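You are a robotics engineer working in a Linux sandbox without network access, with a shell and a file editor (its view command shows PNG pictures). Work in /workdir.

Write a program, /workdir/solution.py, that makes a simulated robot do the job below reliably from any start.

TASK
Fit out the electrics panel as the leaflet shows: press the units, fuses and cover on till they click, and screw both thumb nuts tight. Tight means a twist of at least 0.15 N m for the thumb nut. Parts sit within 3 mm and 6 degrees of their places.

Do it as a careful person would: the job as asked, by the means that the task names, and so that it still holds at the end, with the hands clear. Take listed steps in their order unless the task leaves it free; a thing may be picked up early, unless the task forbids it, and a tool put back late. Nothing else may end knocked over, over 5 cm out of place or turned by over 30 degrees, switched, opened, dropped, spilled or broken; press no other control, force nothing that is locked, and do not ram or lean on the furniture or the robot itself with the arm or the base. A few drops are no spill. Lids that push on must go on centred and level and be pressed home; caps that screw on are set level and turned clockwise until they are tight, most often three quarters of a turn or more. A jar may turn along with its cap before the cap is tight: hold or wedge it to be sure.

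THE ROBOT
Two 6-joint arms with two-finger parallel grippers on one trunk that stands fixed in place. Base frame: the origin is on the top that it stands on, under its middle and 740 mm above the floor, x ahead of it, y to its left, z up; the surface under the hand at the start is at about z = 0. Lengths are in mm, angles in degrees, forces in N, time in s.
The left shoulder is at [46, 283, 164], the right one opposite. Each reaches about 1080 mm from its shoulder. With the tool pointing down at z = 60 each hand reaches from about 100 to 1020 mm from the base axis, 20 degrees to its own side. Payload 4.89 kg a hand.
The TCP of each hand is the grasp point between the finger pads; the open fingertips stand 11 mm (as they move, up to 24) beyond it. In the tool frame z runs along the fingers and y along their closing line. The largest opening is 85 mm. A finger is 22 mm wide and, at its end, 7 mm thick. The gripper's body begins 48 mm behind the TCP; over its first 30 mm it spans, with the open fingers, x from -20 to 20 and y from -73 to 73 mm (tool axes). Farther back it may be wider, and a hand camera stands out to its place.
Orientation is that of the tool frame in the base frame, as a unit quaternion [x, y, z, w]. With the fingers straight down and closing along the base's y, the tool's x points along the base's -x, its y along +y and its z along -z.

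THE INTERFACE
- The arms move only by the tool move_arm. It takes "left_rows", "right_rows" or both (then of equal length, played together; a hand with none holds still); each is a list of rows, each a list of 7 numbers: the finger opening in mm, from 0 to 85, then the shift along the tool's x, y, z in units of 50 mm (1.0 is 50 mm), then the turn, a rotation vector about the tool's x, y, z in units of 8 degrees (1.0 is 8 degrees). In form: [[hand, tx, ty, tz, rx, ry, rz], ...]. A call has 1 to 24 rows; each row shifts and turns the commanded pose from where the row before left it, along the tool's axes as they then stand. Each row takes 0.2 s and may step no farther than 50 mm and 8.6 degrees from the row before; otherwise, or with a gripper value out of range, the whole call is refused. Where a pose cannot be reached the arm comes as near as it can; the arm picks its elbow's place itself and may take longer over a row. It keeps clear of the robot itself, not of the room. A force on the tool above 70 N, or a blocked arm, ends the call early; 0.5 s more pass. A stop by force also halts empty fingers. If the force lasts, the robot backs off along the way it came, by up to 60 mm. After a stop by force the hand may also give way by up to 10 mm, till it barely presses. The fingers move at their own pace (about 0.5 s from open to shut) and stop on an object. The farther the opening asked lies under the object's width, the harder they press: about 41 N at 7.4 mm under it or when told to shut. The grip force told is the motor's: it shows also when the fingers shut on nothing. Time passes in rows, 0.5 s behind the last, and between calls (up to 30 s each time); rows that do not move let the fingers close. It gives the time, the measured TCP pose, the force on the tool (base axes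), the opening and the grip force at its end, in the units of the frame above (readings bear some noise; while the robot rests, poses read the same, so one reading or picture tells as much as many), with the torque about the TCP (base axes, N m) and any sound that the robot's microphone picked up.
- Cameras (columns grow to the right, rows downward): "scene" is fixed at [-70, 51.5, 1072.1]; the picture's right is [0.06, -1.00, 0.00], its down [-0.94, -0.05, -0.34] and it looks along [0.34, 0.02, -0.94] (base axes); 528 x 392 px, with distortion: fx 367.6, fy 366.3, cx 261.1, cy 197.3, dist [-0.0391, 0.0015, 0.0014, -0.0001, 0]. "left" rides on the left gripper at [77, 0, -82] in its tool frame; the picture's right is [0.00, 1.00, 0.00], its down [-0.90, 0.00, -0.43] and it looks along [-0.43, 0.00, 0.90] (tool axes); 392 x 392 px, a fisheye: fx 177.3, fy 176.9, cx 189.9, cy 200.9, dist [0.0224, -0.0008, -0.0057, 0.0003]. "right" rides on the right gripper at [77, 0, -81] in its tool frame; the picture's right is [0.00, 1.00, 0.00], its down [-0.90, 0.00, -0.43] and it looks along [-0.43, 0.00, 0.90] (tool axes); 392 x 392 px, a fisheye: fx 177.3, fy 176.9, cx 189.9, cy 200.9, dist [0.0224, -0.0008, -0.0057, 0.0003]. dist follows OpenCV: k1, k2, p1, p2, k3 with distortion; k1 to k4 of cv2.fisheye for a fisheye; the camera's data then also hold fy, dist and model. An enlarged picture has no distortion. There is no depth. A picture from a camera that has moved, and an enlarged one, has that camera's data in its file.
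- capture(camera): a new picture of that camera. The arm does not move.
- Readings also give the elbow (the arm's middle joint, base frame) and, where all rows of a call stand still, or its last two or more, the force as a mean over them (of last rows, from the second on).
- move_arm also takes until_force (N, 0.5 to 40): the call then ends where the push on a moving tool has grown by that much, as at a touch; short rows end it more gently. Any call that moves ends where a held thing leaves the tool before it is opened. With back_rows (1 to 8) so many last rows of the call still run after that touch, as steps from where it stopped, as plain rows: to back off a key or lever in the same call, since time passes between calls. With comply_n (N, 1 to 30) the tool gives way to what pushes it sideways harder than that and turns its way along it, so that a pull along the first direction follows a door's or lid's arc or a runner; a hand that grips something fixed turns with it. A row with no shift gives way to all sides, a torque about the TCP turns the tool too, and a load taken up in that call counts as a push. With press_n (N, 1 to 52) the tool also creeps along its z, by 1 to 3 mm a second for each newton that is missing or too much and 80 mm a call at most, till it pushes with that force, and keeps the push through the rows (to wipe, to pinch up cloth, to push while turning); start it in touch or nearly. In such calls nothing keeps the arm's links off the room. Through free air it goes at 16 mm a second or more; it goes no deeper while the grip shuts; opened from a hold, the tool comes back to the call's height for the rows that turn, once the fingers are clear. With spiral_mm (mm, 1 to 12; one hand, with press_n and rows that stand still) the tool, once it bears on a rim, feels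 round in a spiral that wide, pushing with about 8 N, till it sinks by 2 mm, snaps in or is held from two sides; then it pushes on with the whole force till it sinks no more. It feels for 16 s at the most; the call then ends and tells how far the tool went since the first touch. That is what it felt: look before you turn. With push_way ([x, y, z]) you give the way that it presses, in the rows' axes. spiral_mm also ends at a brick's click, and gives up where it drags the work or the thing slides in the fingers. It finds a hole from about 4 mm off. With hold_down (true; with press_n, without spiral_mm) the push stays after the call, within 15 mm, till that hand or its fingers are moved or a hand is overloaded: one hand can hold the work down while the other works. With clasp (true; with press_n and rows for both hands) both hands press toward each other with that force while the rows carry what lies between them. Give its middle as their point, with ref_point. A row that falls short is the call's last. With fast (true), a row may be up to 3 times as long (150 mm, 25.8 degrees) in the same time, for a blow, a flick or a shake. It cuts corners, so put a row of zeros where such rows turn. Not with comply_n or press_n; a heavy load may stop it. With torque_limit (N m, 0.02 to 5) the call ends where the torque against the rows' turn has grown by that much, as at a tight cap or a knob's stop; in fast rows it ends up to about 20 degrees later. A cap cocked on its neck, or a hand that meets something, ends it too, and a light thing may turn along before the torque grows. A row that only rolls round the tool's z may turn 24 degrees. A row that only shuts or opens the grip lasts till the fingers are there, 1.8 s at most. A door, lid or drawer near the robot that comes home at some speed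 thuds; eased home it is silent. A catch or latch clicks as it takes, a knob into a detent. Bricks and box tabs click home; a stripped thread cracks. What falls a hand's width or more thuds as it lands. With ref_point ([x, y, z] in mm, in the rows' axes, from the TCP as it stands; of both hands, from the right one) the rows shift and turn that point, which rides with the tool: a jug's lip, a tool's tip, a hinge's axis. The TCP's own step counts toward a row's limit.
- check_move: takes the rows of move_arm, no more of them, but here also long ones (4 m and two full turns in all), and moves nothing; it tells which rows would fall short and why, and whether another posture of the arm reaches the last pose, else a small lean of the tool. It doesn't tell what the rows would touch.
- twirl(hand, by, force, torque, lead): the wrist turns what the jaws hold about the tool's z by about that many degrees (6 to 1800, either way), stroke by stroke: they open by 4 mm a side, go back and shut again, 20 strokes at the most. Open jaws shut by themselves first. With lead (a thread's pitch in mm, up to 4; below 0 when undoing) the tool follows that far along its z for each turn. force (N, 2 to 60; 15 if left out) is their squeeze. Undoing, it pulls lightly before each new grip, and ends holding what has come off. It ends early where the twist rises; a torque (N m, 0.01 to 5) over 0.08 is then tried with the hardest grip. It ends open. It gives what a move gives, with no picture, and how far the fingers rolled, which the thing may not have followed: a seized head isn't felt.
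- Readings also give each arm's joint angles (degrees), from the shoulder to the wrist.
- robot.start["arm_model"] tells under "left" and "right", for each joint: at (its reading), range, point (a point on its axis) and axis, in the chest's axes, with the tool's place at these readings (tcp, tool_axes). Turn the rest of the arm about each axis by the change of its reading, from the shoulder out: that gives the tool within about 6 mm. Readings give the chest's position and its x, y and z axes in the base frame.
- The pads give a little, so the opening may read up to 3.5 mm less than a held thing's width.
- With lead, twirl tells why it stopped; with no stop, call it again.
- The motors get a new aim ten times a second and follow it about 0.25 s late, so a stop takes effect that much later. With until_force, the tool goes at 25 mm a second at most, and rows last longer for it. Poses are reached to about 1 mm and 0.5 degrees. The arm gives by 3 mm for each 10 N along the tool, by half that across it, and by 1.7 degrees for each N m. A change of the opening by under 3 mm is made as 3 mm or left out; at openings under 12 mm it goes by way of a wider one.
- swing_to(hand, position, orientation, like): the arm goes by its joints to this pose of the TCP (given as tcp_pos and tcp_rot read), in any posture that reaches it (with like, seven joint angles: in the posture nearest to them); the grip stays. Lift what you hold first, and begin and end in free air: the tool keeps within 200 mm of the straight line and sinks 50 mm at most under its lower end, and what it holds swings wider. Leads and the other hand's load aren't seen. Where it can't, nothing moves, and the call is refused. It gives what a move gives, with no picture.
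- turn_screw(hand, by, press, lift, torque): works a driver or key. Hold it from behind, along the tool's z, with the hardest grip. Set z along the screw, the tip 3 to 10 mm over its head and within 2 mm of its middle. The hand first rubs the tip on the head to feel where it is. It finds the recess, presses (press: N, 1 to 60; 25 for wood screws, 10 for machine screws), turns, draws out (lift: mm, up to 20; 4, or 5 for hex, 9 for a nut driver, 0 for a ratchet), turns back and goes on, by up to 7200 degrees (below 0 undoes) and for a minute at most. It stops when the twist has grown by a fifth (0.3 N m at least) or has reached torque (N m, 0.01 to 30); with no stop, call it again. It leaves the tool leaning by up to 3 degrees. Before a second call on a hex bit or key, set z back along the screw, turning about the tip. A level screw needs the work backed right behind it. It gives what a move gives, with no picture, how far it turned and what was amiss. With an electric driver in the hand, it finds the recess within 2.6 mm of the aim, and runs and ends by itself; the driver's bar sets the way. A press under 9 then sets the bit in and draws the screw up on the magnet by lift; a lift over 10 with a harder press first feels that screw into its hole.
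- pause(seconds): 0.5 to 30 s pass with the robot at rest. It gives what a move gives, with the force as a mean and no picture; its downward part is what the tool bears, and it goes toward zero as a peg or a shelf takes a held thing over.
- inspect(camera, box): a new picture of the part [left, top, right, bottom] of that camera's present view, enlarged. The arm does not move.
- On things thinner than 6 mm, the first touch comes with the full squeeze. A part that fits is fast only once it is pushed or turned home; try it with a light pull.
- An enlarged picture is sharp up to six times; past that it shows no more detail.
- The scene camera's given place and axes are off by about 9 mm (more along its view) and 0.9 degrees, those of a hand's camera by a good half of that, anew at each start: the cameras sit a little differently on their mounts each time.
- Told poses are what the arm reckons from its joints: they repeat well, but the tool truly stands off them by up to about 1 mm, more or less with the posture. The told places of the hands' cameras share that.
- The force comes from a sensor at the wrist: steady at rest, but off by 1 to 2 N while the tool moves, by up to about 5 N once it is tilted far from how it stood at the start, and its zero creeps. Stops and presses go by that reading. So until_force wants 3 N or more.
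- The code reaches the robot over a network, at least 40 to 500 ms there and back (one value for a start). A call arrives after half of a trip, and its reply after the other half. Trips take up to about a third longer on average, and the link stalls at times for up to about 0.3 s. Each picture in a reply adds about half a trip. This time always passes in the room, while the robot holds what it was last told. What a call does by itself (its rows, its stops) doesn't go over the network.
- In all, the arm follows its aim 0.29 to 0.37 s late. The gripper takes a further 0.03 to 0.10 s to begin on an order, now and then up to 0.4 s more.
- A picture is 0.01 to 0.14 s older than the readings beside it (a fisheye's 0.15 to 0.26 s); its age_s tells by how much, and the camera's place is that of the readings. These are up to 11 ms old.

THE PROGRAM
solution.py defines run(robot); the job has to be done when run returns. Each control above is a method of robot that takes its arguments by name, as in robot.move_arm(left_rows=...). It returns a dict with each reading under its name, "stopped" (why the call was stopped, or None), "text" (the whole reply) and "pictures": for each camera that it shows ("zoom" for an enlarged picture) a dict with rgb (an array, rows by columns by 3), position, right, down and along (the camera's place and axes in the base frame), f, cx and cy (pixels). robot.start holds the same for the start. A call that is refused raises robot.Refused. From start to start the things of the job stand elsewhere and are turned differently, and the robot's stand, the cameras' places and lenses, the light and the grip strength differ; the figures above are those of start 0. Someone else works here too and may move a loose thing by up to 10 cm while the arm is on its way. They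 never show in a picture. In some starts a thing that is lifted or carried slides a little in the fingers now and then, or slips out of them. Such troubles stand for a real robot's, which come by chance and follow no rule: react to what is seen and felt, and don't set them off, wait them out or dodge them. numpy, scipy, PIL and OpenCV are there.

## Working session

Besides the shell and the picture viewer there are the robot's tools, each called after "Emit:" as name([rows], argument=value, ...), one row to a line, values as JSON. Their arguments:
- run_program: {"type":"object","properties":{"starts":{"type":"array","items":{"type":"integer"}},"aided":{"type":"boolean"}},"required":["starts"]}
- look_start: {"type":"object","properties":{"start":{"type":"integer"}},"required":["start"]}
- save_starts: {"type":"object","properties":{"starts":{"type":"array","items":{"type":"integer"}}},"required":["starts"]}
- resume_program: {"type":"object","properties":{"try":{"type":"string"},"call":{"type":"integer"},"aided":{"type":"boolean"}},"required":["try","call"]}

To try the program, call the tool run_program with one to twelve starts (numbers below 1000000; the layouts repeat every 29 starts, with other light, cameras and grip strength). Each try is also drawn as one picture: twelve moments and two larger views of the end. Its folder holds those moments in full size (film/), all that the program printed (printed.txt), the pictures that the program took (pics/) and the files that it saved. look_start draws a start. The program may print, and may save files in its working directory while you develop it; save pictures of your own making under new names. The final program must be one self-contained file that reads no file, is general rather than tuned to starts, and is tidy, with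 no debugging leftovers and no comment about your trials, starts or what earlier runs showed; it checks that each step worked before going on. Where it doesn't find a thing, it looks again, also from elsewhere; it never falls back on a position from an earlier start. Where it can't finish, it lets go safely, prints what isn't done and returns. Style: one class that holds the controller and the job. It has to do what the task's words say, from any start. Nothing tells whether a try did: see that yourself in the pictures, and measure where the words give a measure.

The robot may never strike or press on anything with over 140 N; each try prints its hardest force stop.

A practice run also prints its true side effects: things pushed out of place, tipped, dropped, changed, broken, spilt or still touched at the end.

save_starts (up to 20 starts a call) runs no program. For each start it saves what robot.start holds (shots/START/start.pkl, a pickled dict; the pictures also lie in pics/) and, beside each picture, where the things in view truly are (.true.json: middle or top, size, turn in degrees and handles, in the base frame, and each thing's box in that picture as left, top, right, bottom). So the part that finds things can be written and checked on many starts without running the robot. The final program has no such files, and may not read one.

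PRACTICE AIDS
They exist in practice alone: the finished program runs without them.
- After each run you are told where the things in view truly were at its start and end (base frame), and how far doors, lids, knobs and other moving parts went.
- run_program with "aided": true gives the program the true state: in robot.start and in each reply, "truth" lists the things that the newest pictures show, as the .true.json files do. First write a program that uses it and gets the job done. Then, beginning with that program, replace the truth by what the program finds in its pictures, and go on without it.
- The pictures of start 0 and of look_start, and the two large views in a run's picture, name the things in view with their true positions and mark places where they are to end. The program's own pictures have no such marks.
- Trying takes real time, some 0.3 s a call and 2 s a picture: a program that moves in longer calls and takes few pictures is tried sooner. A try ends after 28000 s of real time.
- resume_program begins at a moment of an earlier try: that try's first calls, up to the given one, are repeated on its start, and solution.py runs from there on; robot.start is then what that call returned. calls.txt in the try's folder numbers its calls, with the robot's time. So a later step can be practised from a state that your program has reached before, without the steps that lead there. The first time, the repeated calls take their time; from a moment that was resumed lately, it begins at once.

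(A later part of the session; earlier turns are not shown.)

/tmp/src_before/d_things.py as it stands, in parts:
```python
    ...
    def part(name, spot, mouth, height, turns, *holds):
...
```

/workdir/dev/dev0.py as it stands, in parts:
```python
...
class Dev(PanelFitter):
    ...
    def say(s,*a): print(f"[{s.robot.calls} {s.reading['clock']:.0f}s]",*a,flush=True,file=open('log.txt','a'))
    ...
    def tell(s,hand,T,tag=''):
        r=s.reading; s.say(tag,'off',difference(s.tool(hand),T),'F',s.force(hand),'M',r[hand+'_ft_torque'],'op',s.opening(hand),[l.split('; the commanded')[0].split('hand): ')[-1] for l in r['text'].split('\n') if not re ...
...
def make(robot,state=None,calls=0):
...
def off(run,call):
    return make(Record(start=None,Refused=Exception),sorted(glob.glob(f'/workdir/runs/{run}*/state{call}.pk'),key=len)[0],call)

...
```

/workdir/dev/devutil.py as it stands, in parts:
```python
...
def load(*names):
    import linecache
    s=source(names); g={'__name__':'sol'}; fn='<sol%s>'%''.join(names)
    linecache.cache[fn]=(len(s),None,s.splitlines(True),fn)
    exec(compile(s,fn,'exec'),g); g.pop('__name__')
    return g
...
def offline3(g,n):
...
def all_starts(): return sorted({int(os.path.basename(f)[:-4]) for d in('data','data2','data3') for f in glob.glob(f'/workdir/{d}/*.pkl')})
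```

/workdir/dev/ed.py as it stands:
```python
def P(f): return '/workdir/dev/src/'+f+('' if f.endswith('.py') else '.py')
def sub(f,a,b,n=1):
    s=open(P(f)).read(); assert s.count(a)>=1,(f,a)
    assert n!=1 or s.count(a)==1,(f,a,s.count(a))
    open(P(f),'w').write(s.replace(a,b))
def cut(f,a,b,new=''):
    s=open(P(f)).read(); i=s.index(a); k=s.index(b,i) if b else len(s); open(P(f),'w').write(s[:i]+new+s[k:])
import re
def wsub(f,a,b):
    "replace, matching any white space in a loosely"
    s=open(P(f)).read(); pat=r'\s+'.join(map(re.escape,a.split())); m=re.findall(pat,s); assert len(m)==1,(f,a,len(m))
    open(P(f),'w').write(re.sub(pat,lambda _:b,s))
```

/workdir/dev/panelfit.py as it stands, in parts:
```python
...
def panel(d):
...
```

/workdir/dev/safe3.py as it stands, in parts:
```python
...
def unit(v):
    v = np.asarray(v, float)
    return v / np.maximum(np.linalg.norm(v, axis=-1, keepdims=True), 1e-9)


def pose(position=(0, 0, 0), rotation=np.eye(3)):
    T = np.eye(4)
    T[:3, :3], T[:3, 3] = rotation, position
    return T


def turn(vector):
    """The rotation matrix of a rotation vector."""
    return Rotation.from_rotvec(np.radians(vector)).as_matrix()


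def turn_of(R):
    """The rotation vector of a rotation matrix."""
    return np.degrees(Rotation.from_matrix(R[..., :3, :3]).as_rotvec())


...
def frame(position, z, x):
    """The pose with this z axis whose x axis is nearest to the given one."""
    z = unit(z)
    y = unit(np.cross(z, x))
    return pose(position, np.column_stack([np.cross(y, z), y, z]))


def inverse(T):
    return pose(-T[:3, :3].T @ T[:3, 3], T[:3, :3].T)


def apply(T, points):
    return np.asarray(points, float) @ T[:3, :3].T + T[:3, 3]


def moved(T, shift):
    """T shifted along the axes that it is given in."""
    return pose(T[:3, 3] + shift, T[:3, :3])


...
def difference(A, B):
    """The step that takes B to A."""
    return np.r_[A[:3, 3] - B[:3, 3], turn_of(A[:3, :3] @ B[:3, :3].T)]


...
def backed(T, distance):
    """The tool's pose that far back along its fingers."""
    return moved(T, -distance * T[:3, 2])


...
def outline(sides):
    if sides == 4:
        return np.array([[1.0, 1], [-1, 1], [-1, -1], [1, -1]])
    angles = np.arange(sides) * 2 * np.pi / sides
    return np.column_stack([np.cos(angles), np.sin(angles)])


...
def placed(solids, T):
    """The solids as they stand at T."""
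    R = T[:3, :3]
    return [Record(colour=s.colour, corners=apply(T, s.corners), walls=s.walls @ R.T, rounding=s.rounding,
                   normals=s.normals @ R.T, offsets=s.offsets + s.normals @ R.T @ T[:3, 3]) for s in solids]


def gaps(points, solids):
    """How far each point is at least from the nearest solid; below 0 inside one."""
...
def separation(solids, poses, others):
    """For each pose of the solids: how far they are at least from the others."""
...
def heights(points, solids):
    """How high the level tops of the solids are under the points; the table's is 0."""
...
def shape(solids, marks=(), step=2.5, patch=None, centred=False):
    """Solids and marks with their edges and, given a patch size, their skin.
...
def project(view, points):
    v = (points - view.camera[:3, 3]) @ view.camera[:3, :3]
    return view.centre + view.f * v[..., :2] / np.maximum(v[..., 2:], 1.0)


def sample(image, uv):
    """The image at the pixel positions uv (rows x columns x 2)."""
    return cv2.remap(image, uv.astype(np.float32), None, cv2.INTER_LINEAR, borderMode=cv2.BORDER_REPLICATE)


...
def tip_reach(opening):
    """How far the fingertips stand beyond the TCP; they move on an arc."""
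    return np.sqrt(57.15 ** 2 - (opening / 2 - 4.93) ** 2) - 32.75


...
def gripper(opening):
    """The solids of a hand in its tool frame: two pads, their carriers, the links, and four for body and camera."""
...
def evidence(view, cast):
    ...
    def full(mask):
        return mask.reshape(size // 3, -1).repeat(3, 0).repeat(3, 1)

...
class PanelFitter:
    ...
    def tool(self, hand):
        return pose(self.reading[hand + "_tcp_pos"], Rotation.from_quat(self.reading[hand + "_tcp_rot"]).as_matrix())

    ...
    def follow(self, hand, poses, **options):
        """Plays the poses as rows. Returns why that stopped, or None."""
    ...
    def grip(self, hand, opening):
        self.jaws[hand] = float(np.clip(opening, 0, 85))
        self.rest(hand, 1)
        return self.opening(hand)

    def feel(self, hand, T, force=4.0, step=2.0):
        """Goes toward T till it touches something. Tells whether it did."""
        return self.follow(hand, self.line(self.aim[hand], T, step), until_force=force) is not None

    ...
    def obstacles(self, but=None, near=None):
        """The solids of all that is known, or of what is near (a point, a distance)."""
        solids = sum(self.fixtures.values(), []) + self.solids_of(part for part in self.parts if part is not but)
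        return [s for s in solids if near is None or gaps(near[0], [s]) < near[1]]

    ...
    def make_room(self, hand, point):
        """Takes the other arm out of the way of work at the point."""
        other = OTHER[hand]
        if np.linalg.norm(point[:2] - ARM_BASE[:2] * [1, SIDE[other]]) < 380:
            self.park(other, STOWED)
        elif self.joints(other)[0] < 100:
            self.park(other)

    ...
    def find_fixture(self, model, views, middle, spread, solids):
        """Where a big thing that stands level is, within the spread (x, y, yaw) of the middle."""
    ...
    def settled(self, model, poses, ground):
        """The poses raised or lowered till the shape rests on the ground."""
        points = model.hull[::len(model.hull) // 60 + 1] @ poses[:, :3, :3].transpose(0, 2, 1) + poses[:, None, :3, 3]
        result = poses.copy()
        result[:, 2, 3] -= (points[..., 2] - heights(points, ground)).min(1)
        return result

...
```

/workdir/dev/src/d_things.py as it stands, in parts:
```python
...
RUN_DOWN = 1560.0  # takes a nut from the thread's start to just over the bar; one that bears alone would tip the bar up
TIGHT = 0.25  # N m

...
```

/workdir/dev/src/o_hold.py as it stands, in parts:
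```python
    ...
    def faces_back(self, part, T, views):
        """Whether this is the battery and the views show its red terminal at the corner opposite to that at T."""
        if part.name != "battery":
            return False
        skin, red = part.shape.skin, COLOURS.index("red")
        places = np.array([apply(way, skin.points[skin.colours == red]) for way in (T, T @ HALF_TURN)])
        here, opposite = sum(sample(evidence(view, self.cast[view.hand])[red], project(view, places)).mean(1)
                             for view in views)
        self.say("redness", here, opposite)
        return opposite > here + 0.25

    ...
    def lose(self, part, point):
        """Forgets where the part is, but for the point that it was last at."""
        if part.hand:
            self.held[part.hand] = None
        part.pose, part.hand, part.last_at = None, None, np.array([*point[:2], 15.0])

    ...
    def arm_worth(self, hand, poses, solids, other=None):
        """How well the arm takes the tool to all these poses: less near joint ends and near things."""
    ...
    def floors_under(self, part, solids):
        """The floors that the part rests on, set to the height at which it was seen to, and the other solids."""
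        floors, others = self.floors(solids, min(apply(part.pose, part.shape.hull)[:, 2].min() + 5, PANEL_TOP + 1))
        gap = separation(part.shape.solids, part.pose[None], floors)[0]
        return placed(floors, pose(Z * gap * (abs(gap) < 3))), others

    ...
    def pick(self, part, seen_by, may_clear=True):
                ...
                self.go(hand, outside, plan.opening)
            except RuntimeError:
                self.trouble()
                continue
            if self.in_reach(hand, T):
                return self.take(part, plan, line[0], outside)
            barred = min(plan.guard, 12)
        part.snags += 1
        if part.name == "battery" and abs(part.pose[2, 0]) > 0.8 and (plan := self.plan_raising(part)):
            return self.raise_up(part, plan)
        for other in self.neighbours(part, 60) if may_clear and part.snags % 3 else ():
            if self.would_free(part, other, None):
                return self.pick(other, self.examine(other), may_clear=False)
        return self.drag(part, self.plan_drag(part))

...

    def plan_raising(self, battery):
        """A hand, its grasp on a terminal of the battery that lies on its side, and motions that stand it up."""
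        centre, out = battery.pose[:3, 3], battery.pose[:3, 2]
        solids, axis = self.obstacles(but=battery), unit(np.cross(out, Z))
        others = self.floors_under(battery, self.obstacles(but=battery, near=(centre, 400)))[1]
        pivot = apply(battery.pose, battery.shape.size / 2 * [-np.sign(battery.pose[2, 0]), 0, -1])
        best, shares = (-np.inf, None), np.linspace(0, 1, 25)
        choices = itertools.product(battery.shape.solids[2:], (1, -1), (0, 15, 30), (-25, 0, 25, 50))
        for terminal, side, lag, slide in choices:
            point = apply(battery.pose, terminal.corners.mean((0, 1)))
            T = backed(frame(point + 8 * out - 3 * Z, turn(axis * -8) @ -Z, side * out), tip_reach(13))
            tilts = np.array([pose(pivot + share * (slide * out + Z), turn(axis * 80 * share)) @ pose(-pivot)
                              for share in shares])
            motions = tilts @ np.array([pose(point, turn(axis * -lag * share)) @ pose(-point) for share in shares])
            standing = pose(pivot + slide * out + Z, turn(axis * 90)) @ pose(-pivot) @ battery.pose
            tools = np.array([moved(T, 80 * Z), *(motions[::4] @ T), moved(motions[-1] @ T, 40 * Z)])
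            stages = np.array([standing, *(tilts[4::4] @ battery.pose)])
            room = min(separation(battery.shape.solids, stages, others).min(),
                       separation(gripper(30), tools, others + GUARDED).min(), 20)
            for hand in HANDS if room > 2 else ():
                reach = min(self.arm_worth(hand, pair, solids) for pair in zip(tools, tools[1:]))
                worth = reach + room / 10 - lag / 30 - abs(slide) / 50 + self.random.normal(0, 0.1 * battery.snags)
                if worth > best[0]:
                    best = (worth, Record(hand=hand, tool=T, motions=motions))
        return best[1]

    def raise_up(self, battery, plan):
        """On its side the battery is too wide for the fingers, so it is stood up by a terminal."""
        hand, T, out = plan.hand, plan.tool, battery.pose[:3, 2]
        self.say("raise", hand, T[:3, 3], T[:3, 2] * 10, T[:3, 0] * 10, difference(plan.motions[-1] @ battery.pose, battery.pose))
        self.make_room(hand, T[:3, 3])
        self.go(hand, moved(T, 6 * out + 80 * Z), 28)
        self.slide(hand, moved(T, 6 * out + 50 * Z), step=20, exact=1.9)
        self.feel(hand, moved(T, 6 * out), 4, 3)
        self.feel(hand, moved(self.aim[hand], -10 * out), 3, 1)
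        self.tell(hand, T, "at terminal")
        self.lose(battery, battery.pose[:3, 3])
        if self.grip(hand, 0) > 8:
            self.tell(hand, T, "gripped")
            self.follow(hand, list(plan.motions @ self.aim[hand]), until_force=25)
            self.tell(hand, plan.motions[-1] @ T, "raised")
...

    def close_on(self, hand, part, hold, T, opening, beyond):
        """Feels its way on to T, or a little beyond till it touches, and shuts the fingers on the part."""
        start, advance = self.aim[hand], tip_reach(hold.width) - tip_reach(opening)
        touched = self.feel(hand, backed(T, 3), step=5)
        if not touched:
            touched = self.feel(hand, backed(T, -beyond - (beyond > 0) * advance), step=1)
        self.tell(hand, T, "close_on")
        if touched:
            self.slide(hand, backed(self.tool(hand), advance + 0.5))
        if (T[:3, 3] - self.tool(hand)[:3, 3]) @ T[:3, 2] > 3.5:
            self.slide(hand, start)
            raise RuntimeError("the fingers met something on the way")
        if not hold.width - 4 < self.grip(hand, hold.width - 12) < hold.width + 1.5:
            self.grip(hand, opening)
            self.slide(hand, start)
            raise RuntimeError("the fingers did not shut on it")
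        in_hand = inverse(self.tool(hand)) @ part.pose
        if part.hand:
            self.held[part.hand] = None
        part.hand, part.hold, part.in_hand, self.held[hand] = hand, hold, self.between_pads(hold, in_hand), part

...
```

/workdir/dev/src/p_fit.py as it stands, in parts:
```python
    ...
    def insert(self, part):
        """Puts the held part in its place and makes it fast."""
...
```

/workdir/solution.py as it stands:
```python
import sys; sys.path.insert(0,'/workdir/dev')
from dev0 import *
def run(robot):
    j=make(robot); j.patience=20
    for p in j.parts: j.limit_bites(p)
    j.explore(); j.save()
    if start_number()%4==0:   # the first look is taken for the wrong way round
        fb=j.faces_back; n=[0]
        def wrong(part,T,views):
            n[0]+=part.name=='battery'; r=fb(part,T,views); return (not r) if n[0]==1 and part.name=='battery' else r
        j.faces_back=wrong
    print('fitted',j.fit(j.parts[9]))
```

```bash
cd /workdir/dev; python - <<'EOF'
from ed import *
cut('o_hold.py','    def plan_raising(self, battery):','    def close_on(self','''    def plan_raising(self, battery):
        """A hand, and the poses by which it takes a terminal of the battery that lies on its side and stands it up.
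        The terminal turns between the corners of the pads by as much as the hand lags behind."""
        centre, out, up = battery.pose[:3, 3], battery.pose[:3, 2], battery.pose[:3, 0] * np.sign(battery.pose[2, 0])
        axis, angle, shares = np.cross(out, up), np.degrees(np.arctan2(up[2], out[2])), np.linspace(0, 1, 25)
        solids = self.obstacles(but=battery)
        floors, others = self.floors_under(battery, self.obstacles(but=battery, near=(centre, 400)))
        pivot = centre - (battery.shape.size[0] * up + battery.shape.size[2] * out) / 2
        fixed = [s for s in others if gaps(centre, [s]) < 200]
        best = (-np.inf, None)
        for slide in (-25, 0, 25, 50, 75):
            shift = slide * unit(np.cross(Z, axis))
            tilts = np.array([pose(pivot + share * shift, turn(axis * angle * share)) @ pose(-pivot)
                              for share in shares])
            rises = self.settled(battery.shape, tilts @ battery.pose, floors + fixed)[:, 2, 3]
            rises -= (tilts @ battery.pose)[:, 2, 3]
            self.say("slide", slide, rises[::3], separation(battery.shape.solids, tilts[::3] @ battery.pose, fixed))
            room = separation(battery.shape.solids, tilts[::3] @ battery.pose, fixed).min()
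            for terminal, side, lean, lag in itertools.product(battery.shape.solids[2:], (1, -1), (8, 25, 45), LAGS):
                point = apply(battery.pose, terminal.corners.mean((0, 1))) + 2.5 * out
                T = frame(point, turn(axis * -lean) @ -up, side * out) @ pose((6.3 * side, 0, 4.7 - tip_reach(13)))
                lags = np.array([pose(point, turn(axis * -lag * share)) @ pose(-point) for share in shares])
                tools = (tilts @ lags @ T)[:-2]
                stages = np.array([backed(moved(T, 5 * out), 80), *tools[::4], moved(tools[-1], 40 * Z)])
                free = min(separation(gripper(26), stages, others + GUARDED).min(), 20)
                if lean + lag > 90 or free < 2 or separation(gripper(13), T[None], floors)[0] < -1.5:
                    continue
                for hand in HANDS:
                    worth = min(self.arm_worth(hand, pair, solids) for pair in zip(stages, stages[1:]))
                    worth += (free + min(room, 10)) / 10 - (lean + lag) / 60 - abs(slide) / 50
                    worth += self.random.normal(0, 0.1 * battery.snags)
                    if worth > best[0]:
                        best = (worth, Record(hand=hand, tools=tools, info=(worth, slide, lean, lag, free, room)))
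        return best[1]

    def raise_up(self, battery, plan):
        """On its side the battery is too wide for the fingers, so it is stood up by a terminal."""
        hand, T, out = plan.hand, plan.tools[0], battery.pose[:3, 2]
        self.say("raise", hand, T[:3, 3], T[:3, 2] * 10, np.array(plan.info))
        self.make_room(hand, T[:3, 3])
        self.go(hand, backed(moved(T, 5 * out), 80), 26)
        self.slide(hand, backed(moved(T, 5 * out), 45), step=20, exact=1.9)
        self.feel(hand, moved(T, 5 * out), 4, 3)
        self.feel(hand, moved(self.aim[hand], -9 * out), 3, 1)
        self.tell(hand, T, "at terminal")
        self.lose(battery, battery.pose[:3, 3])
        if self.grip(hand, 0) > 8:
            self.tell(hand, T, "gripped")
            self.follow(hand, list(plan.tools @ inverse(T) @ self.aim[hand]), until_force=25)
            self.tell(hand, plan.tools[-1], "raised")
        self.grip(hand, 26)
        self.slide(hand, moved(self.tool(hand), 40 * Z), step=10)

''')
sub('d_things.py','TIGHT = 0.25','LAGS = (0, 20, 40, 60, 80)\nTIGHT = 0.25')
EOF
cat > t_raise.py <<'EOF'
from dev0 import *
import time
def exam_pose(run,call):
    j=off(run,call); return j
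for run,call in [('063_start20',234),('063_start20',257),('063_start20',316),('063_start1',120),('063_start27',117)]:
    j=off(run,call); b=j.parts[9]; j.say=lambda *a:print('  ',*a)
    if b.pose is None: print(run,call,'no pose'); continue
    P=inverse(j.panel['left'])@b.pose; print(run,call,P[:3,3],'out',P[:3,2]*10,'x',P[:3,0]*10)
    t=time.time(); p=j.plan_raising(b); print(' ->',p and (p.hand,np.array(p.info)),round(time.time()-t))
EOF
python t_raise.py; grep -n "exam\|raise\|saved" ../runs/063_start20/log.txt | sed -n '/\[2[0-9][0-9] /p' | cut -c1-140
```

```text
063_start20 234 [-86.5 236.7  44.2] out [-9.8  1.5  1. ] x [1.1 0.8 9.9]
   slide -25 [ 0.   0.   0.   0.  20.4 20.4 20.4 20.4 20.4] [ -1.3   3.4 -13.2 -20.2 -20.3 -20.1 -20.  -19.8 -19.6]
   slide 0 [0. 0. 0. 0. 0. 0. 0. 0. 0.] [ -1.3   6.3   2.  -12.7 -16.7 -20.2 -21.  -21.  -21. ]
   slide 25 [ 0.   0.   0.   0.   0.   0.   3.9 12.  20.4] [ -1.3   7.1   7.6   5.1   1.7  -2.5  -7.7 -10.1  -8.7]
   slide 50 [0.  0.  0.  0.  0.  0.  0.  0.  5.4] [-1.3  6.3  5.3 12.4 10.   5.6  6.9  2.6 -2.9]
   slide 75 [0.  0.  0.  0.  0.  0.  5.4 5.4 0. ] [-1.3  5.4  8.2  7.5  3.9 -2.2 -6.5 -5.8 -6.6]
 -> ('left', array([ -0.7,  25. ,   8. ,  20. ,   9.6, -10.1])) 3
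063_start20 257 no pose
063_start20 316 [-60.1 166.1  54.8] out [-9.9  1.5 -0.2] x [0.4 3.7 9.3]
   slide -25 [-0.4 -1.6 -1.6 -1.6 -1.6 -1.6 -1.6 -1.6 -1.6] [-16.8 -18.4 -18.4 -18.4 -18.4 -18.4 -18.4  -3.2  -9.4]
   slide 0 [-0.4 -1.6 -1.6 -1.6 -1.6 -1.6 -1.6 -1.6 -1.6] [-16.8 -18.4 -18.4 -18.4 -18.4 -18.4 -18.4  -7.6  -6.1]
   slide 25 [-0.4 18.5 18.5 18.5 18.5 18.5 -1.6 -1.6 -1.6] [-16.8 -18.4 -18.4 -18.4 -18.4 -18.4 -18.6 -18.8 -18.9]
   slide 50 [-0.4 18.5 18.5 -1.6 -1.6 -1.6 -1.6 -1.6 18.5] [-16.8 -18.4 -18.4 -18.6 -18.9 -19.3 -19.7 -18.2 -13.3]
   slide 75 [-0.4 18.5 -1.6 -1.6 -1.6 -1.6  1.9 -1.6 -1.6] [-16.8 -18.4 -18.4 -18.4 -17.7   0.3  -2.9   3.7   2.1]
 -> ('right', array([ -1. ,   0. ,  45. ,   0. ,  15.4, -18.4])) 3
063_start1 120 [136.2 -37.6  41.9] out [ 3.1  9.4 -1.1] x [2.9 0.1 9.6]
   slide -25 [261.1 253.4 253.4 253.4 253.4 253.4 253.4 253.4 253.4] [-20.4 -13.2 -22.4 -22.4 -22.4 -22.4 -22.4 -22.4  -9.4]
   slide 0 [261.1 253.4 253.4 253.4 253.4 253.4 253.4 253.4 253.4] [-20.4 -14.  -22.4 -22.4 -22.4 -22.4 -22.4 -22.4  -9.4]
   slide 25 [261.1 253.4 253.4 253.4 253.4 253.4 253.4 253.4 253.4] [-20.4 -14.8 -22.4 -22.4 -22.4 -22.4 -22.4 -18.8  -7.6]
   slide 50 [261.1 253.4 253.4 253.4 253.4 253.4 253.4 253.4 253.4] [-20.4 -15.6 -22.3 -21.4 -21.4 -21.8 -22.4 -14.2  -8.6]
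   slide 75 [261.1 253.4 253.4 253.4 253.4 253.4 253.4 253.4 253.4] [-20.4 -16.4 -21.4 -21.  -19.6 -20.4 -21.  -12.6 -15. ]
 -> None 2
063_start27 117 [66.8 55.2 76.9] out [9.1 0.  4.1] x [-4.1 -0.   9.1]
   slide -25 [225.7 225.7 225.7 225.7 225.7 225.7 225.7 225.7 225.7] [  0.6  -4.4  -9.2 -12.9  -8.6  -3.6   1.9   1.2  -2.4]
   slide 0 [225.7 225.7 225.7 225.7 225.7 225.7 225.7 225.7 225.7] [  0.6  -1.8  -4.4  -7.   -9.4 -11.6 -13.6 -14.2 -11.9]
   slide 25 [225.7 225.7 225.7 225.7 225.7 225.7 225.7 225.7 225.7] [  0.6   0.6   0.3  -0.8  -2.6  -5.1  -8.3 -12.2 -12.5]
   slide 50 [225.7 225.7 225.7 225.7 225.7 225.7 225.7 225.7 225.7] [  0.6   0.6   0.6   0.6   0.6   0.2  -3.2  -7.  -10.9]
   slide 75 [225.7 225.7 225.7 225.7 225.7 225.7 225.7 225.7 225.7] [  0.6   0.6   0.5  -2.7  -7.7 -13.3 -12.1 -13.2 -13.5]
 -> ('right', array([ -1.3,  50. ,   8. ,  80. ,  19.6, -10.9])) 3
44:[200 411s] exam thumb nut left q0.53 [250. 139.  20.] err [ 0.1  0.1 -0.1] tilt 11.0/8 v14
45:[200 411s] exam battery left q0.75 [271. 187.  45.] err [0.  0.4 0.7] tilt 84.2/85 v15
48:[212 449s] saved 
49:[223 466s] exam thumb nut NONE
50:[223 466s] exam battery left q0.71 [276. 193.  44.] err [-0.   0.8  0.3] tilt 84.8/85 v16
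53:[234 500s] saved 
54:[245 519s] exam thumb nut left q0.77 [250. 138.  20.] err [0.3 0.8 0.5] tilt 7.1/7 v17
55:[245 519s] exam battery left q0.74 [281. 193.  42.] err [0.1 0.8 0.4] tilt 89.3/90 v18
56:[245 519s] raise right [216.8 159.6  53.7] [ 1.3 -0.4 -9.9] [ 9.6 -2.6  1.4] [19.4 -5.2 32.6 16.8 62.8  0. ]
59:[255 558s] raised off [ 0.5 -0.3 -2.8 -0.2 -0.5  0.4] F [ 1.3 -3.1 -6.8] M [0.16, 0.04, -0.26] op 14.0 []
60:[257 562s] saved 
62:[265 586s] saved 
63:[271 602s] exam battery left q0.94 [297. 188.  58.] err [-0.4  0.7 -0.3] tilt 0.7/0 v19
68:[284 623s] saved 
71:[285 628s] saved 
74:[299 646s] saved 
```

```bash
cd /workdir/dev; python - <<'EOF'
from ed import *
cut('o_hold.py','    def plan_raising(self, battery):','    def raise_up(self','''    def uprisings(self, battery, around):
        """Ways for the battery that lies on its side to get up over its lower edge, as series of motions.
        Each comes with its worth, which is more the more even the ground is under that edge."""
        start, body, shares = battery.pose, battery.shape.solids, np.linspace(0, 1, 19)
        edge = apply(start, battery.shape.size / 2 * [-np.sign(start[2, 0]), 0, -1])
        ground = [s for s in around if -4 < separation(body, start[None], [s])[0] < 130]
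        swing = turn_of(frame(edge, Z, np.cross(start[:3, 1], Z)) @ inverse(start))
        for ahead, aside in itertools.product((-25, 0, 25, 50, 75, 100), (0, 25, -25)):
            shift = ahead * unit(np.cross(Z, swing)) + aside * unit(swing * [1, 1, 0])
            motions = np.array([pose(edge + share * shift, turn(share * swing)) @ pose(-edge) for share in shares])
            lifts = np.zeros(len(shares))
            for _ in range(8):
                gap = separation(body, motions @ start, ground)
                motions[:, 2, 3] -= gap
                lifts -= gap
            motions[:, 2, 3] -= lifts[0]
            bumps = np.abs(np.diff(lifts)).max() + np.abs(gap).max()
            yield -bumps / 8 - np.linalg.norm(shift) / 100 + self.random.normal(0, 0.1 * battery.snags), motions

    def plan_raising(self, battery):
        """A hand, and the poses by which it takes a terminal of the battery that lies on its side and stands it up.
        The terminal turns between the corners of the pads by as much as the hand lags behind."""
        out, up = battery.pose[:3, 2], battery.pose[:3, 0] * np.sign(battery.pose[2, 0])
        solids, around = self.obstacles(but=battery), self.obstacles(but=battery, near=(battery.pose[:3, 3], 400))
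        floors, others = self.floors_under(battery, around)
        ways = sorted(self.uprisings(battery, around), key=lambda way: -way[0])[:4]
        axis, best = np.cross(out, up), (-np.inf, None)
        for (worth, motions), terminal, side, lean, lag in itertools.product(
                ways, battery.shape.solids[2:], (1, -1), (8, 25, 45), LAGS):
            point = apply(battery.pose, terminal.corners.mean((0, 1))) + 2.5 * out
            T = frame(point, turn(axis * -lean) @ -up, side * out) @ pose((6.3 * side, 0, 4.7 - tip_reach(13)))
            lags = [pose(point, turn(axis * -angle)) @ pose(-point) for angle in np.linspace(0, lag, len(motions))]
            tools = (motions @ lags @ T)[:-2]
            stages = np.array([backed(moved(T, 5 * out), 80), *tools[::4], moved(tools[-1], 40 * Z)])
            if lean + lag > 90 or separation(gripper(13), T[None], floors)[0] < -1.5:
                continue
            room = min(separation(gripper(26), stages, others + GUARDED).min(), 15)
            for hand in HANDS if room > 2 else ():
                reach = min(self.arm_worth(hand, pair, solids) for pair in zip(stages, stages[1:]))
                total = worth + reach + room / 10 - (lean + lag) / 60 + self.random.normal(0, 0.1 * battery.snags)
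                if total > best[0]:
                    best = (total, Record(hand=hand, tools=tools, info=(total, worth, lean, lag, room, *difference(motions[-1] @ battery.pose, battery.pose)[:3])))
        return best[1]

''')
sub('o_hold.py','abs(part.pose[2, 0]) > 0.8 and','abs(part.pose[2, 0]) > 0.65 and')
EOF
python t_raise.py
```

```text
063_start20 234 [-86.5 236.7  44.2] out [-9.8  1.5  1. ] x [1.1 0.8 9.9]
 -> ('right', array([ 1. ,  0.1,  8. , 20. ,  9.6, 40.5, -7.2, 32.1])) 2
063_start20 257 no pose
063_start20 316 [-60.1 166.1  54.8] out [-9.9  1.5 -0.2] x [0.4 3.7 9.3]
 -> ('right', array([ -2. ,  -3. ,  25. ,   0. ,  14.6,  11.2, -25.7,  36.7])) 2
063_start1 120 [136.2 -37.6  41.9] out [ 3.1  9.4 -1.1] x [2.9 0.1 9.6]
 -> None 1
063_start27 117 [66.8 55.2 76.9] out [9.1 0.  4.1] x [-4.1 -0.   9.1]
 -> ('left', array([ -0. ,  -0.1,  25. ,   0. ,   2.1, -30.1,  -0.1,  23.4])) 3
```

```bash
cd /workdir/dev; cat > t_raise2.py <<'EOF'
from dev0 import *
j=off('063_start1',120); battery=b=j.parts[9]; self=j
out, up = battery.pose[:3, 2], battery.pose[:3, 0] * np.sign(battery.pose[2, 0])
solids, around = self.obstacles(but=battery), self.obstacles(but=battery, near=(battery.pose[:3, 3], 400))
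floors, others = self.floors_under(battery, around)
ways = sorted(self.uprisings(battery, around), key=lambda way: -way[0])[:4]; axis=np.cross(out,up)
Pn=inverse(j.panel['left'])
for w,m in ways: print(round(w,1), (Pn@m[-1]@b.pose)[:3,3])
worth,motions=ways[0]
for terminal,side,lean,lag in itertools.product(b.shape.solids[2:],(1,-1),(8,25,45),(0,40)):
    point = apply(battery.pose, terminal.corners.mean((0, 1))) + 2.5 * out
    T = frame(point, turn(axis * -lean) @ -up, side * out) @ pose((6.3 * side, 0, 4.7 - tip_reach(13)))
    lags = [pose(point, turn(axis * -angle)) @ pose(-point) for angle in np.linspace(0, lag, len(motions))]
    tools = (motions @ lags @ T)[:-2]
    stages = np.array([backed(moved(T, 5 * out), 80), *tools[::4], moved(tools[-1], 40 * Z)])
    print(apply(Pn,point),side,lean,lag,separation(gripper(13), T[None], floors),separation(gripper(26), stages, others + GUARDED))
EOF
python t_raise2.py | head -30
cat > stub_res.py <<'EOF'
import sys; sys.path.insert(0,'/workdir/dev')
from dev0 import *
def run(robot):
    run,call=open('/workdir/dev/res.txt').read().split()[:2]
    j=make(robot,f'/workdir/runs/{run}/state{call}.pk',int(call)); j.patience=8
    b=j.parts[9]; b.snags=0; print('fitted',j.fit(b))
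EOF
cp stub_res.py ../solution.py; echo 063_start27 117 > res.txt
```

```text
-0.8 [ 107.5 -102.5   88. ]
-0.9 [  96.2 -124.8   88. ]
-0.9 [  73.9 -113.4   88. ]
-1.1 [ 85.2 -91.1  88. ]
[187.9 -11.4   8.7] 1 8 0 [-4.4] [-32.  -53.3 -15.   11.4  34.8  54.   77.5]
[187.9 -11.4   8.7] 1 8 40 [-4.4] [-32.  -53.3 -17.7   9.7  35.4  56.   79.5]
[187.9 -11.4   8.7] 1 25 0 [-8.4] [-52.8 -65.2 -21.8   9.8  35.2  55.5  79. ]
[187.9 -11.4   8.7] 1 25 40 [-8.4] [-52.8 -65.2 -27.5   7.6  33.1  55.7  79.2]
[187.9 -11.4   8.7] 1 45 0 [-17.2] [-79.5 -66.6 -35.3   6.9  34.1  56.1  79.6]
[187.9 -11.4   8.7] 1 45 40 [-17.2] [-79.5 -66.6 -42.   -2.9  30.4  52.6  76.1]
[187.9 -11.4   8.7] -1 8 0 [-4.4] [-32.  -53.3 -15.   11.4  34.8  39.5  53.6]
[187.9 -11.4   8.7] -1 8 40 [-4.4] [-32.  -53.3 -17.7   9.7  35.4  56.   79.5]
[187.9 -11.4   8.7] -1 25 0 [-8.4] [-52.8 -65.2 -21.8   9.8  35.2  48.3  79. ]
[187.9 -11.4   8.7] -1 25 40 [-8.4] [-52.8 -65.2 -27.5   7.6  33.1  55.7  79.2]
[187.9 -11.4   8.7] -1 45 0 [-11.7] [-79.5 -66.5 -35.3   6.9  34.1  56.1  79.6]
[187.9 -11.4   8.7] -1 45 40 [-11.7] [-79.5 -66.5 -42.   -2.9  30.4  52.6  76.1]
[102.8  19.7  33.8] 1 8 0 [20.8] [52.2 -1.7 15.8  2.2  9.9 23.8 31.9]
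[102.8  19.7  33.8] 1 8 40 [20.8] [52.2 -1.7 18.   7.4 10.8 19.4 38.4]
[102.8  19.7  33.8] 1 25 0 [16.8] [31.4 -6.1 13.6  6.9 10.7 21.3 37. ]
[102.8  19.7  33.8] 1 25 40 [16.8] [31.4 -6.1 11.2 18.9 10.9 17.4 35.8]
[102.8  19.7  33.8] 1 45 0 [8.] [ 4.7 -9.2  8.6 20.5 10.9 19.3 38.3]
[102.8  19.7  33.8] 1 45 40 [8.] [ 4.7 -9.2  6.7 26.3 11.1 15.7 28.2]
[102.8  19.7  33.8] -1 8 0 [20.8] [52.2 -1.7 15.8  2.2  9.9 15.8 31.9]
[102.8  19.7  33.8] -1 8 40 [20.8] [52.2 -1.7 18.   7.4 10.8 19.4 38.4]
[102.8  19.7  33.8] -1 25 0 [16.8] [31.4 -6.1 13.6  6.9 10.7 21.3 37. ]
[102.8  19.7  33.8] -1 25 40 [16.8] [31.4 -6.1 11.2 18.9 10.9 17.4 35.8]
[102.8  19.7  33.8] -1 45 0 [13.5] [ 4.7 -9.2  8.6 20.5 10.9 19.3 38.3]
[102.8  19.7  33.8] -1 45 40 [13.5] [ 4.7 -9.2  6.7 26.3 11.1 15.7 28.2]
```

Emit:
resume_program(try="063_start27", call=117, aided=true)

```text
start 27: the program crashed; ended at 1240 s after 556 calls; force stops 0; side effects: none; picture: runs/066_start27/film.png
truly, at the start (base frame, mm): bike battery middle [490.0, 267.0, 58.0], turned 48.0 degrees; battery clamp bar middle [348.0, 217.0, 26.0], turned -90.0 degrees; thumb nut middle [192.0, 80.0, 19.0], turned -116.0 degrees; thumb nut middle [137.0, 269.0, 7.0], turned -167.0 degrees; red blade fuse middle [178.0, -1.0, 3.0], turned 65.0 degrees; yellow blade fuse middle [176.0, 118.0, 3.0], turned -91.0 degrees; green blade fuse middle [225.0, 316.0, 15.0], turned 94.0 degrees; fuse cover middle [154.0, -206.0, 19.0], turned -115.0 degrees; ignition unit middle [513.0, -316.0, 20.0], turned 90.0 degrees; finned regulator middle [438.0, -365.0, 35.0], turned -90.0 degrees; starter relay middle [343.0, -229.0, 26.0], turned -26.0 degrees; flasher can middle [337.0, -546.0, 15.0], turned -108.0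 degrees; electrics leaflet middle [624.0, -49.0, 133.0], turned -91.0 degrees; electrics panel middle [363.0, -45.0, 76.0], turned -90.0 degrees; electrics board middle [343.0, -45.0, 11.0], turned -90.0 degrees; blue work shirt middle [491.0, 477.0, 48.0], its own corners (two of the hem, then the upper outer ends) [[489.0, 572.0, 8.0], [509.0, 465.0, 6.0], [366.0, 566.0, 16.0], [555.0, 542.0, 5.0]], the middle of its top edge [450.0, 369.0, 8.0], 12% lying open
truly, at the end (base frame, mm): bike battery middle [515.0, -2.0, 32.0], turned 90.0 degrees; battery clamp bar middle [348.0, 217.0, 26.0], turned -90.0 degrees; thumb nut middle [192.0, 80.0, 19.0], turned -116.0 degrees; thumb nut middle [137.0, 269.0, 7.0], turned -167.0 degrees; red blade fuse middle [178.0, -1.0, 3.0], turned 65.0 degrees; blue blade fuse middle [109.0, -15.0, 3.0], turned 164.0 degrees; yellow blade fuse middle [176.0, 118.0, 3.0], turned -91.0 degrees; green blade fuse middle [225.0, 316.0, 15.0], turned 94.0 degrees; fuse cover middle [154.0, -206.0, 19.0], turned -115.0 degrees; ignition unit middle [513.0, -316.0, 20.0], turned 90.0 degrees; finned regulator middle [438.0, -365.0, 35.0], turned -90.0 degrees; starter relay middle [344.0, -229.0, 26.0], turned -29.0 degrees; flasher can middle [337.0, -546.0, 15.0], turned -108.0 degrees; electrics panel middle [363.0, -45.0, 76.0], turned -90.0 degrees; electrics board middle [343.0, -45.0, 11.0], turned -90.0 degrees
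battery: it was not made out from close by
battery: it was not made out from close by
battery: no way was found to grasp it
battery: it was not made out from close by
battery: it is nowhere to be seen
battery: it is nowhere to be seen
battery: it is nowhere to be seen
battery: it is nowhere to be seen
battery: it is nowhere to be seen
too many troubles
```

```bash
cd /workdir/runs; grep -v "saved\|miss" 066_start27/log.txt | cut -c1-190 | head -32; ls 066_start27/*.jpg | head -12
```

```text
[117 199s] ----- battery
[128 222s] compared 4 cmp1
[128 222s] exam battery left q0.98 [430.  11.  76.] err [1.1 0.8 0.4] tilt 67.3/68 v2
[128 222s] redness -2.7612517 -3.604608
[128 222s] raise left [484.7 -36.2  97.6] [ -0.4   0.  -10. ] [-0.4 -1.4 25.   0.  15.  18.9 -0.  23.5]
[133 238s] at terminal off [-0.2  0.1  0.2  0.2 -0.2 -0.1] F [1.1 0.6 0.4] M [-0.07, 0.08, 0.01] op 26.4 ['the force on the tool changed by as much as was asked']
[134 239s] gripped off [ 0.1 -0.1  0.5  0.1 -0.2 -0.1] F [ 1.6 -0.3  0.8] M [-0.02, 0.06, -0.03] op 14.1 []
[135 244s] raised off [ 0.2  0.5 -0.2  0.3 -0.1 -0.1] F [ 3.   0.3 -2.3] M [-0.06, 0.0, -0.02] op 14.1 []
[136] STOP moved electrics leaflet [624.0, -49.0, 133.0] [654.0, -56.0, 133.0]
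[151 270s] compared 8 cmp3
[151 270s] spot battery 0.45 [479.4   3.1  55.2] err 43
[157 287s] exam battery left q0.32 [499.  -1.  52.] err [-16.3   1.3  19.6] tilt 165.7/103 v4
[157 287s] TROUBLE RuntimeError('it was not made out from close by') | advance examine 
[172 310s] compared 8 cmp5
[172 310s] spot battery 0.39 [496.1  -1.6  41.1] err 21
[180 329s] exam battery right q0.44 [516.  -1.  31.] err [ 0.7  0.9 -1.4] tilt 101.6/103 v6
[180 329s] TROUBLE RuntimeError('it was not made out from close by') | advance examine 
[193 346s] compared 8 cmp7
[193 346s] spot battery NONE
[199 358s] spot battery NONE
[258 442s] compared 32 cmp8
[258 442s] spot battery 0.38 [516.4  -1.8  32.6] err 2
[265 479s] exam battery right q0.46 [516.  -1.  30.] err [ 1.4  0.6 -1.5] tilt 103.2/103 v9
[265 479s] redness -2.6708775 -2.6883345
[265 479s] TROUBLE RuntimeError('no way was found to grasp it') | advance pick plan_drag 
[271 494s] exam battery right q0.43 [516.  -1.  30.] err [ 0.9  1.  -1.6] tilt 101.7/103 v10
[271 494s] TROUBLE RuntimeError('it was not made out from close by') | advance examine 
[284 510s] compared 8 cmp11
[284 510s] spot battery NONE
[291 530s] spot battery NONE
[351 617s] compared 32 cmp12
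[351 617s] spot battery NONE
066_start27/v002_exam.jpg
066_start27/v004_exam.jpg
066_start27/v006_exam.jpg
066_start27/v009_exam.jpg
066_start27/v010_exam.jpg
```

```bash
cd /workdir/dev; python - <<'EOF'
from ed import *
cut('o_hold.py','    def uprisings(self, battery, around):','    def plan_raising(self','''    def uprisings(self, battery, around):
        """Ways for the battery that lies on its side to get up over its lower edge, as series of motions. Each comes
        with its worth, which is more for even ground on the way and for a firm stand at the end, or the tray."""
        start, body, shares = battery.pose, battery.shape.solids, np.linspace(0, 1, 19)
        edge = apply(start, battery.shape.size / 2 * [-np.sign(start[2, 0]), 0, -1])
        ground = [s for s in around if -4 < separation(body, start[None], [s])[0] < 130]
        upright = pose(edge) @ frame((0, 0, 0), Z, np.cross(start[:3, 1], Z)) @ pose(-apply(inverse(start), edge))
        swing, seat = turn_of(upright @ inverse(start)), self.panel["left"] @ battery.seat
        shifts = [ahead * unit(np.cross(Z, swing)) + aside * unit(swing * [1, 1, 0])
                  for ahead in range(-50, 101, 25) for aside in (0, 25, -25)]
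        to_tray = (seat - upright)[:3, 3] * [1, 1, 0]
        for shift in shifts + [to_tray] * int(abs(start[:3, 1] @ seat[:3, 1]) > 0.97 and np.linalg.norm(to_tray) < 60):
            motions = np.array([pose(edge + share * shift, turn(share * swing)) @ pose(-edge) for share in shares])
            lifts = np.zeros(len(shares))
            for _ in range(8):
                gap = separation(body, motions @ start, ground)
                motions[:, 2, 3] -= gap
                lifts -= gap
            motions[:, 2, 3] -= lifts[0]
            sole = apply(motions[-1] @ start, np.c_[outline(8) * [12, 35], np.full(8, -battery.shape.size[2] / 2)])
            wobble = 0 if shift is to_tray else min(np.max(sole[:, 2] - heights(sole, ground)), 20)
            bumps = np.abs(np.diff(lifts)).max() + np.abs(gap).max()
            yield -(bumps + 2 * wobble) / 10 - np.linalg.norm(shift) / 100, motions

''')
sub('o_hold.py','''        here, opposite = sum(sample(evidence(view, self.cast[view.hand])[red], project(view, places)).mean(1)
                             for view in views)
''','''        here, opposite = np.max([sample(evidence(view, self.cast[view.hand])[red], project(view, places)).mean(1)
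                                 for view in views], 0)
''')
sub('o_hold.py','return opposite > here + 0.25','return opposite > max(here, 0)')
EOF
python t_raise.py
```

```text
063_start20 234 [-86.5 236.7  44.2] out [-9.8  1.5  1. ] x [1.1 0.8 9.9]
 -> ('right', array([ 0.3, -0.7,  8. , 20. ,  9.6, -3.6, 27.1, 12. ])) 3
063_start20 257 no pose
063_start20 316 [-60.1 166.1  54.8] out [-9.9  1.5 -0.2] x [0.4 3.7 9.3]
 -> ('right', array([ -5.3,  -6.4,  25. ,   0. ,  14.6,  34.7, -34.2,  36.7])) 3
063_start1 120 [136.2 -37.6  41.9] out [ 3.1  9.4 -1.1] x [2.9 0.1 9.6]
 -> None 2
063_start27 117 [66.8 55.2 76.9] out [9.1 0.  4.1] x [-4.1 -0.   9.1]
 -> ('left', array([44.6, 43.5,  8. , 20. , 12.9, 44.9,  0.1,  1.4])) 4
```

Emit:
resume_program(try="063_start27", call=117, aided=true)

```text
start 27: the program crashed; ended at 1180 s after 527 calls; force stops 0; side effects: none; picture: runs/067_start27/film.png
truly, at the start (base frame, mm): bike battery middle [490.0, 267.0, 58.0], turned 48.0 degrees; battery clamp bar middle [348.0, 217.0, 26.0], turned -90.0 degrees; thumb nut middle [192.0, 80.0, 19.0], turned -116.0 degrees; thumb nut middle [137.0, 269.0, 7.0], turned -167.0 degrees; red blade fuse middle [178.0, -1.0, 3.0], turned 65.0 degrees; yellow blade fuse middle [176.0, 118.0, 3.0], turned -91.0 degrees; green blade fuse middle [225.0, 316.0, 15.0], turned 94.0 degrees; fuse cover middle [154.0, -206.0, 19.0], turned -115.0 degrees; ignition unit middle [513.0, -316.0, 20.0], turned 90.0 degrees; finned regulator middle [438.0, -365.0, 35.0], turned -90.0 degrees; starter relay middle [343.0, -229.0, 26.0], turned -26.0 degrees; flasher can middle [337.0, -546.0, 15.0], turned -108.0 degrees; electrics leaflet middle [624.0, -49.0, 133.0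], turned -91.0 degrees; electrics panel middle [363.0, -45.0, 76.0], turned -90.0 degrees; electrics board middle [343.0, -45.0, 11.0], turned -90.0 degrees; blue work shirt middle [491.0, 477.0, 48.0], its own corners (two of the hem, then the upper outer ends) [[489.0, 572.0, 8.0], [509.0, 465.0, 6.0], [366.0, 566.0, 16.0], [555.0, 542.0, 5.0]], the middle of its top edge [450.0, 369.0, 8.0], 12% lying open
truly, at the end (base frame, mm): bike battery middle [516.0, 13.0, 32.0], turned 91.0 degrees; battery clamp bar middle [348.0, 217.0, 26.0], turned -90.0 degrees; thumb nut middle [192.0, 80.0, 19.0], turned -116.0 degrees; thumb nut middle [137.0, 269.0, 7.0], turned -167.0 degrees; red blade fuse middle [178.0, -1.0, 3.0], turned 65.0 degrees; blue blade fuse middle [109.0, -15.0, 3.0], turned 164.0 degrees; yellow blade fuse middle [176.0, 118.0, 3.0], turned -91.0 degrees; green blade fuse middle [225.0, 316.0, 15.0], turned 94.0 degrees; fuse cover middle [154.0, -206.0, 19.0], turned -115.0 degrees; ignition unit middle [513.0, -316.0, 20.0], turned 90.0 degrees; finned regulator middle [438.0, -365.0, 35.0], turned -90.0 degrees; starter relay middle [343.0, -229.0, 26.0], turned -29.0 degrees; flasher can middle [337.0, -546.0, 15.0], turned -108.0 degrees; electrics panel middle [363.0, -45.0, 76.0], turned -90.0 degrees; electrics board middle [343.0, -45.0, 11.0], turned -90.0 degrees; blue work shirt middle [491.0, 477.0, 48.0], its own corners (two of the hem, then the upper outer ends) [[489.0, 572.0, 8.0], [509.0, 465.0, 6.0], [366.0, 566.0, 16.0], [555.0, 542.0, 5.0]], the middle of its top edge [450.0, 369.0, 8.0], 12% lying open
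battery: it was not made out from close by
battery: it was not made out from close by
battery: it is nowhere to be seen
battery: it is nowhere to be seen
battery: it is nowhere to be seen
battery: it was not made out from close by
battery: it was not made out from close by
battery: it is nowhere to be seen
battery: it is nowhere to be seen
too many troubles
```

```bash
cd /workdir/runs; grep -v "saved\|miss" 067_start27/log.txt | cut -c1-170 | head -22
```

```text
[117 199s] ----- battery
[129 223s] compared 4 cmp1
[129 223s] exam battery left q0.99 [430.  11.  77.] err [1.  0.8 0.7] tilt 67.5/68 v2
[129 223s] redness -0.005957791 -0.7861199
[129 223s] raise right [484.7 -36.1  97.7] [ -0.4   0.  -10. ] [44.3 43.5 25.   0.  15.  43.8 -0.1  1.5]
[135 244s] at terminal off [-1.   0.3  0.4  0.2  0.  -0.1] F [1.3 0.2 0. ] M [-0.01, 0.07, 0.01] op 26.0 ['the force on the tool changed by as much as was asked']
[136 245s] gripped off [-0.7 -0.4  0.5  0.1  0.  -0.2] F [ 1.6 -1.7  0.5] M [-0.03, 0.14, -0.1] op 14.1 []
[137 250s] raised off [ 0.2  0.4  0.2  0.4 -0.2  0.3] F [5.  1.9 4. ] M [-0.04, 0.12, -0.07] op 14.1 []
[138] STOP moved electrics leaflet [624.0, -49.0, 133.0] [654.0, -58.0, 133.0]
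[155 275s] compared 8 cmp3
[155 275s] spot battery 0.42 [479.   16.1  53.7] err 43
[161 291s] exam battery left q0.42 [517.  14.  31.] err [ 0.8  0.6 -0.9] tilt 101.4/103 v4
[161 291s] TROUBLE RuntimeError('it was not made out from close by') | advance examine 
[176 314s] compared 8 cmp5
[176 314s] spot battery NONE
[182 331s] spot battery 0.45 [513.6   7.4  39.7] err 10
[188 339s] exam battery left q0.41 [518.  15.  30.] err [ 1.9  1.8 -1.6] tilt 101.0/103 v6
[188 339s] TROUBLE RuntimeError('it was not made out from close by') | advance examine 
[204 361s] compared 8 cmp7
[204 361s] spot battery NONE
[210 378s] spot battery NONE
[271 460s] compared 32 cmp8
```

```bash
cd /workdir/dev; python - <<'EOF'
from ed import *
sub('o_hold.py','min(np.max(sole[:, 2] - heights(sole, ground)), 20)','min(np.abs(sole[:, 2] - heights(sole, ground)).max(), 20)')
EOF
python t_raise.py | tail -2; cat t_leaf2.py | cut -c1-260; grep -n -A14 "^def offline3" devutil.py | cut -c1-220; ls ../data3 | wc -l; ls ../data2 | wc -l; ls ../runs/067_start27/state*.pk | head -30 | sed 's/.*state//' | tr '\n' ' '
```

```text
063_start27 117 [66.8 55.2 76.9] out [9.1 0.  4.1] x [-4.1 -0.   9.1]
 -> ('left', array([ -1.3,  -2. ,  45. ,   0. ,  11.2, -16.8,  -0.2,   1.4])) 3
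from devutil import *
from sheet import sheet
G=load(); globals().update(G); ims=[]
for n in (19,5):
    D,j=offline2(G,n); T={t['name']:t for t in D['truth']}; V=D['survey']; t=T['electrics leaflet']
    L=pose((t['centre'][0]-97,t['centre'][1],0),turn(Z*(t['yaw']+90)))
    v=max(V,key=lambda v:len(visible_edges(LEAFLET_FOOT,L,v).uv))
    ims+=[draw(G,[(LEAFLET_FOOT,L)],v),np.uint8(127+127*evidence(v,j.cast[v.hand])[1])[...,None].repeat(3,2)]
sheet(ims,'a.png',4,size=390)
67:def offline3(g,n):
68-    import numpy as np
69-    if not os.path.exists(f'/workdir/data3/{n}.pkl'):
70-        if os.path.exists(f'/workdir/data/{n}.pkl'):
71-            D,j=offline(g,n); D['survey']=[v for v in D['survey'] if v.f>150]; D['cal']=[v for h in D['cal'] for p in D['cal'][h] for v in p]
72-        else: D,j=offline2(g,n); D['cal']=[]; D['close']=[]
73-    else:
74-        D=pickle.load(open(f'/workdir/data3/{n}.pkl','rb')); j=g['PanelFitter'].__new__(g['PanelFitter'])
75-        j.random=np.random.default_rng(0); j.told_mount=D['told']; j.mount=D['mount']; j.panel=D['panel']; j.parts=g['new_parts'](); j.fixtures={'room':g['ROOM']+g['STAND']}
76-        j.cast={h:g['colour_cast']([v for v in D['survey'] if v.hand==h]) for h in g['HANDS']}
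77-    D['all']=D['survey']+D['cal']+[v for t,V in D['close'] for v in V]
78-    for v in D['all']: v.fresh=None; v.tones={}
79-    j.note_spot=lambda *a:0
80-    return D,j
81-def all_starts(): return sorted({int(os.path.basename(f)[:-4]) for d in('data','data2','data3') for f in glob.glob(f'/workdir/{d}/*.pkl')})
8
46
139.pk 155.pk 161.pk 182.pk 188.pk 299.pk 390.pk 420.pk 482.pk 489.pk 505.pk 511.pk 556.pk 
```

```bash
cd /workdir/dev; cat > t_leaf3.py <<'EOF'
from devutil import *
import sys
G=load(); globals().update(G); np.set_printoptions(suppress=True,precision=1)
E=[]
for n in all_starts()[int(sys.argv[1])::2]:
    D,j=offline3(G,n); T={t['name']:t for t in D['truth']}; V=D['survey']
    if 'electrics leaflet' not in T: continue
    t=T['electrics leaflet']; panel=j.panel['right']; solids=placed(STRUCTURE,panel); row=[n]
    for mid,spread in (((166,10,0),(16,70,4)),((186,10,0),(36,70,9))):
        L,q=j.find_fixture(LEAFLET_FOOT,V,apply(panel,mid),spread,solids)
        row+=[L[0,3]-(t['centre'][0]-97),L[1,3]-t['centre'][1],turn_of(L)[2]-t['yaw']-90]
    E.append(row)
E=np.array(E); print(len(E),'max',np.abs(E[:,1:]).max(0),'sd',E[:,1:].std(0)); print(E[(np.abs(E[:,4])>4)|(np.abs(E[:,6])>1.5)])
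EOF
(python t_leaf3.py 0 > o1.txt 2>&1 & python t_leaf3.py 1 > o2.txt 2>&1; wait); cat o1.txt o2.txt
```

```text
25 max [ 2.7 12.1  1.   2.9  6.1  1.1] sd [1.  3.9 0.4 1.  2.7 0.3]
[]
25 max [2.6 7.8 1.1 2.7 7.1 1.2] sd [0.6 2.6 0.3 0.7 2.5 0.3]
[]
```

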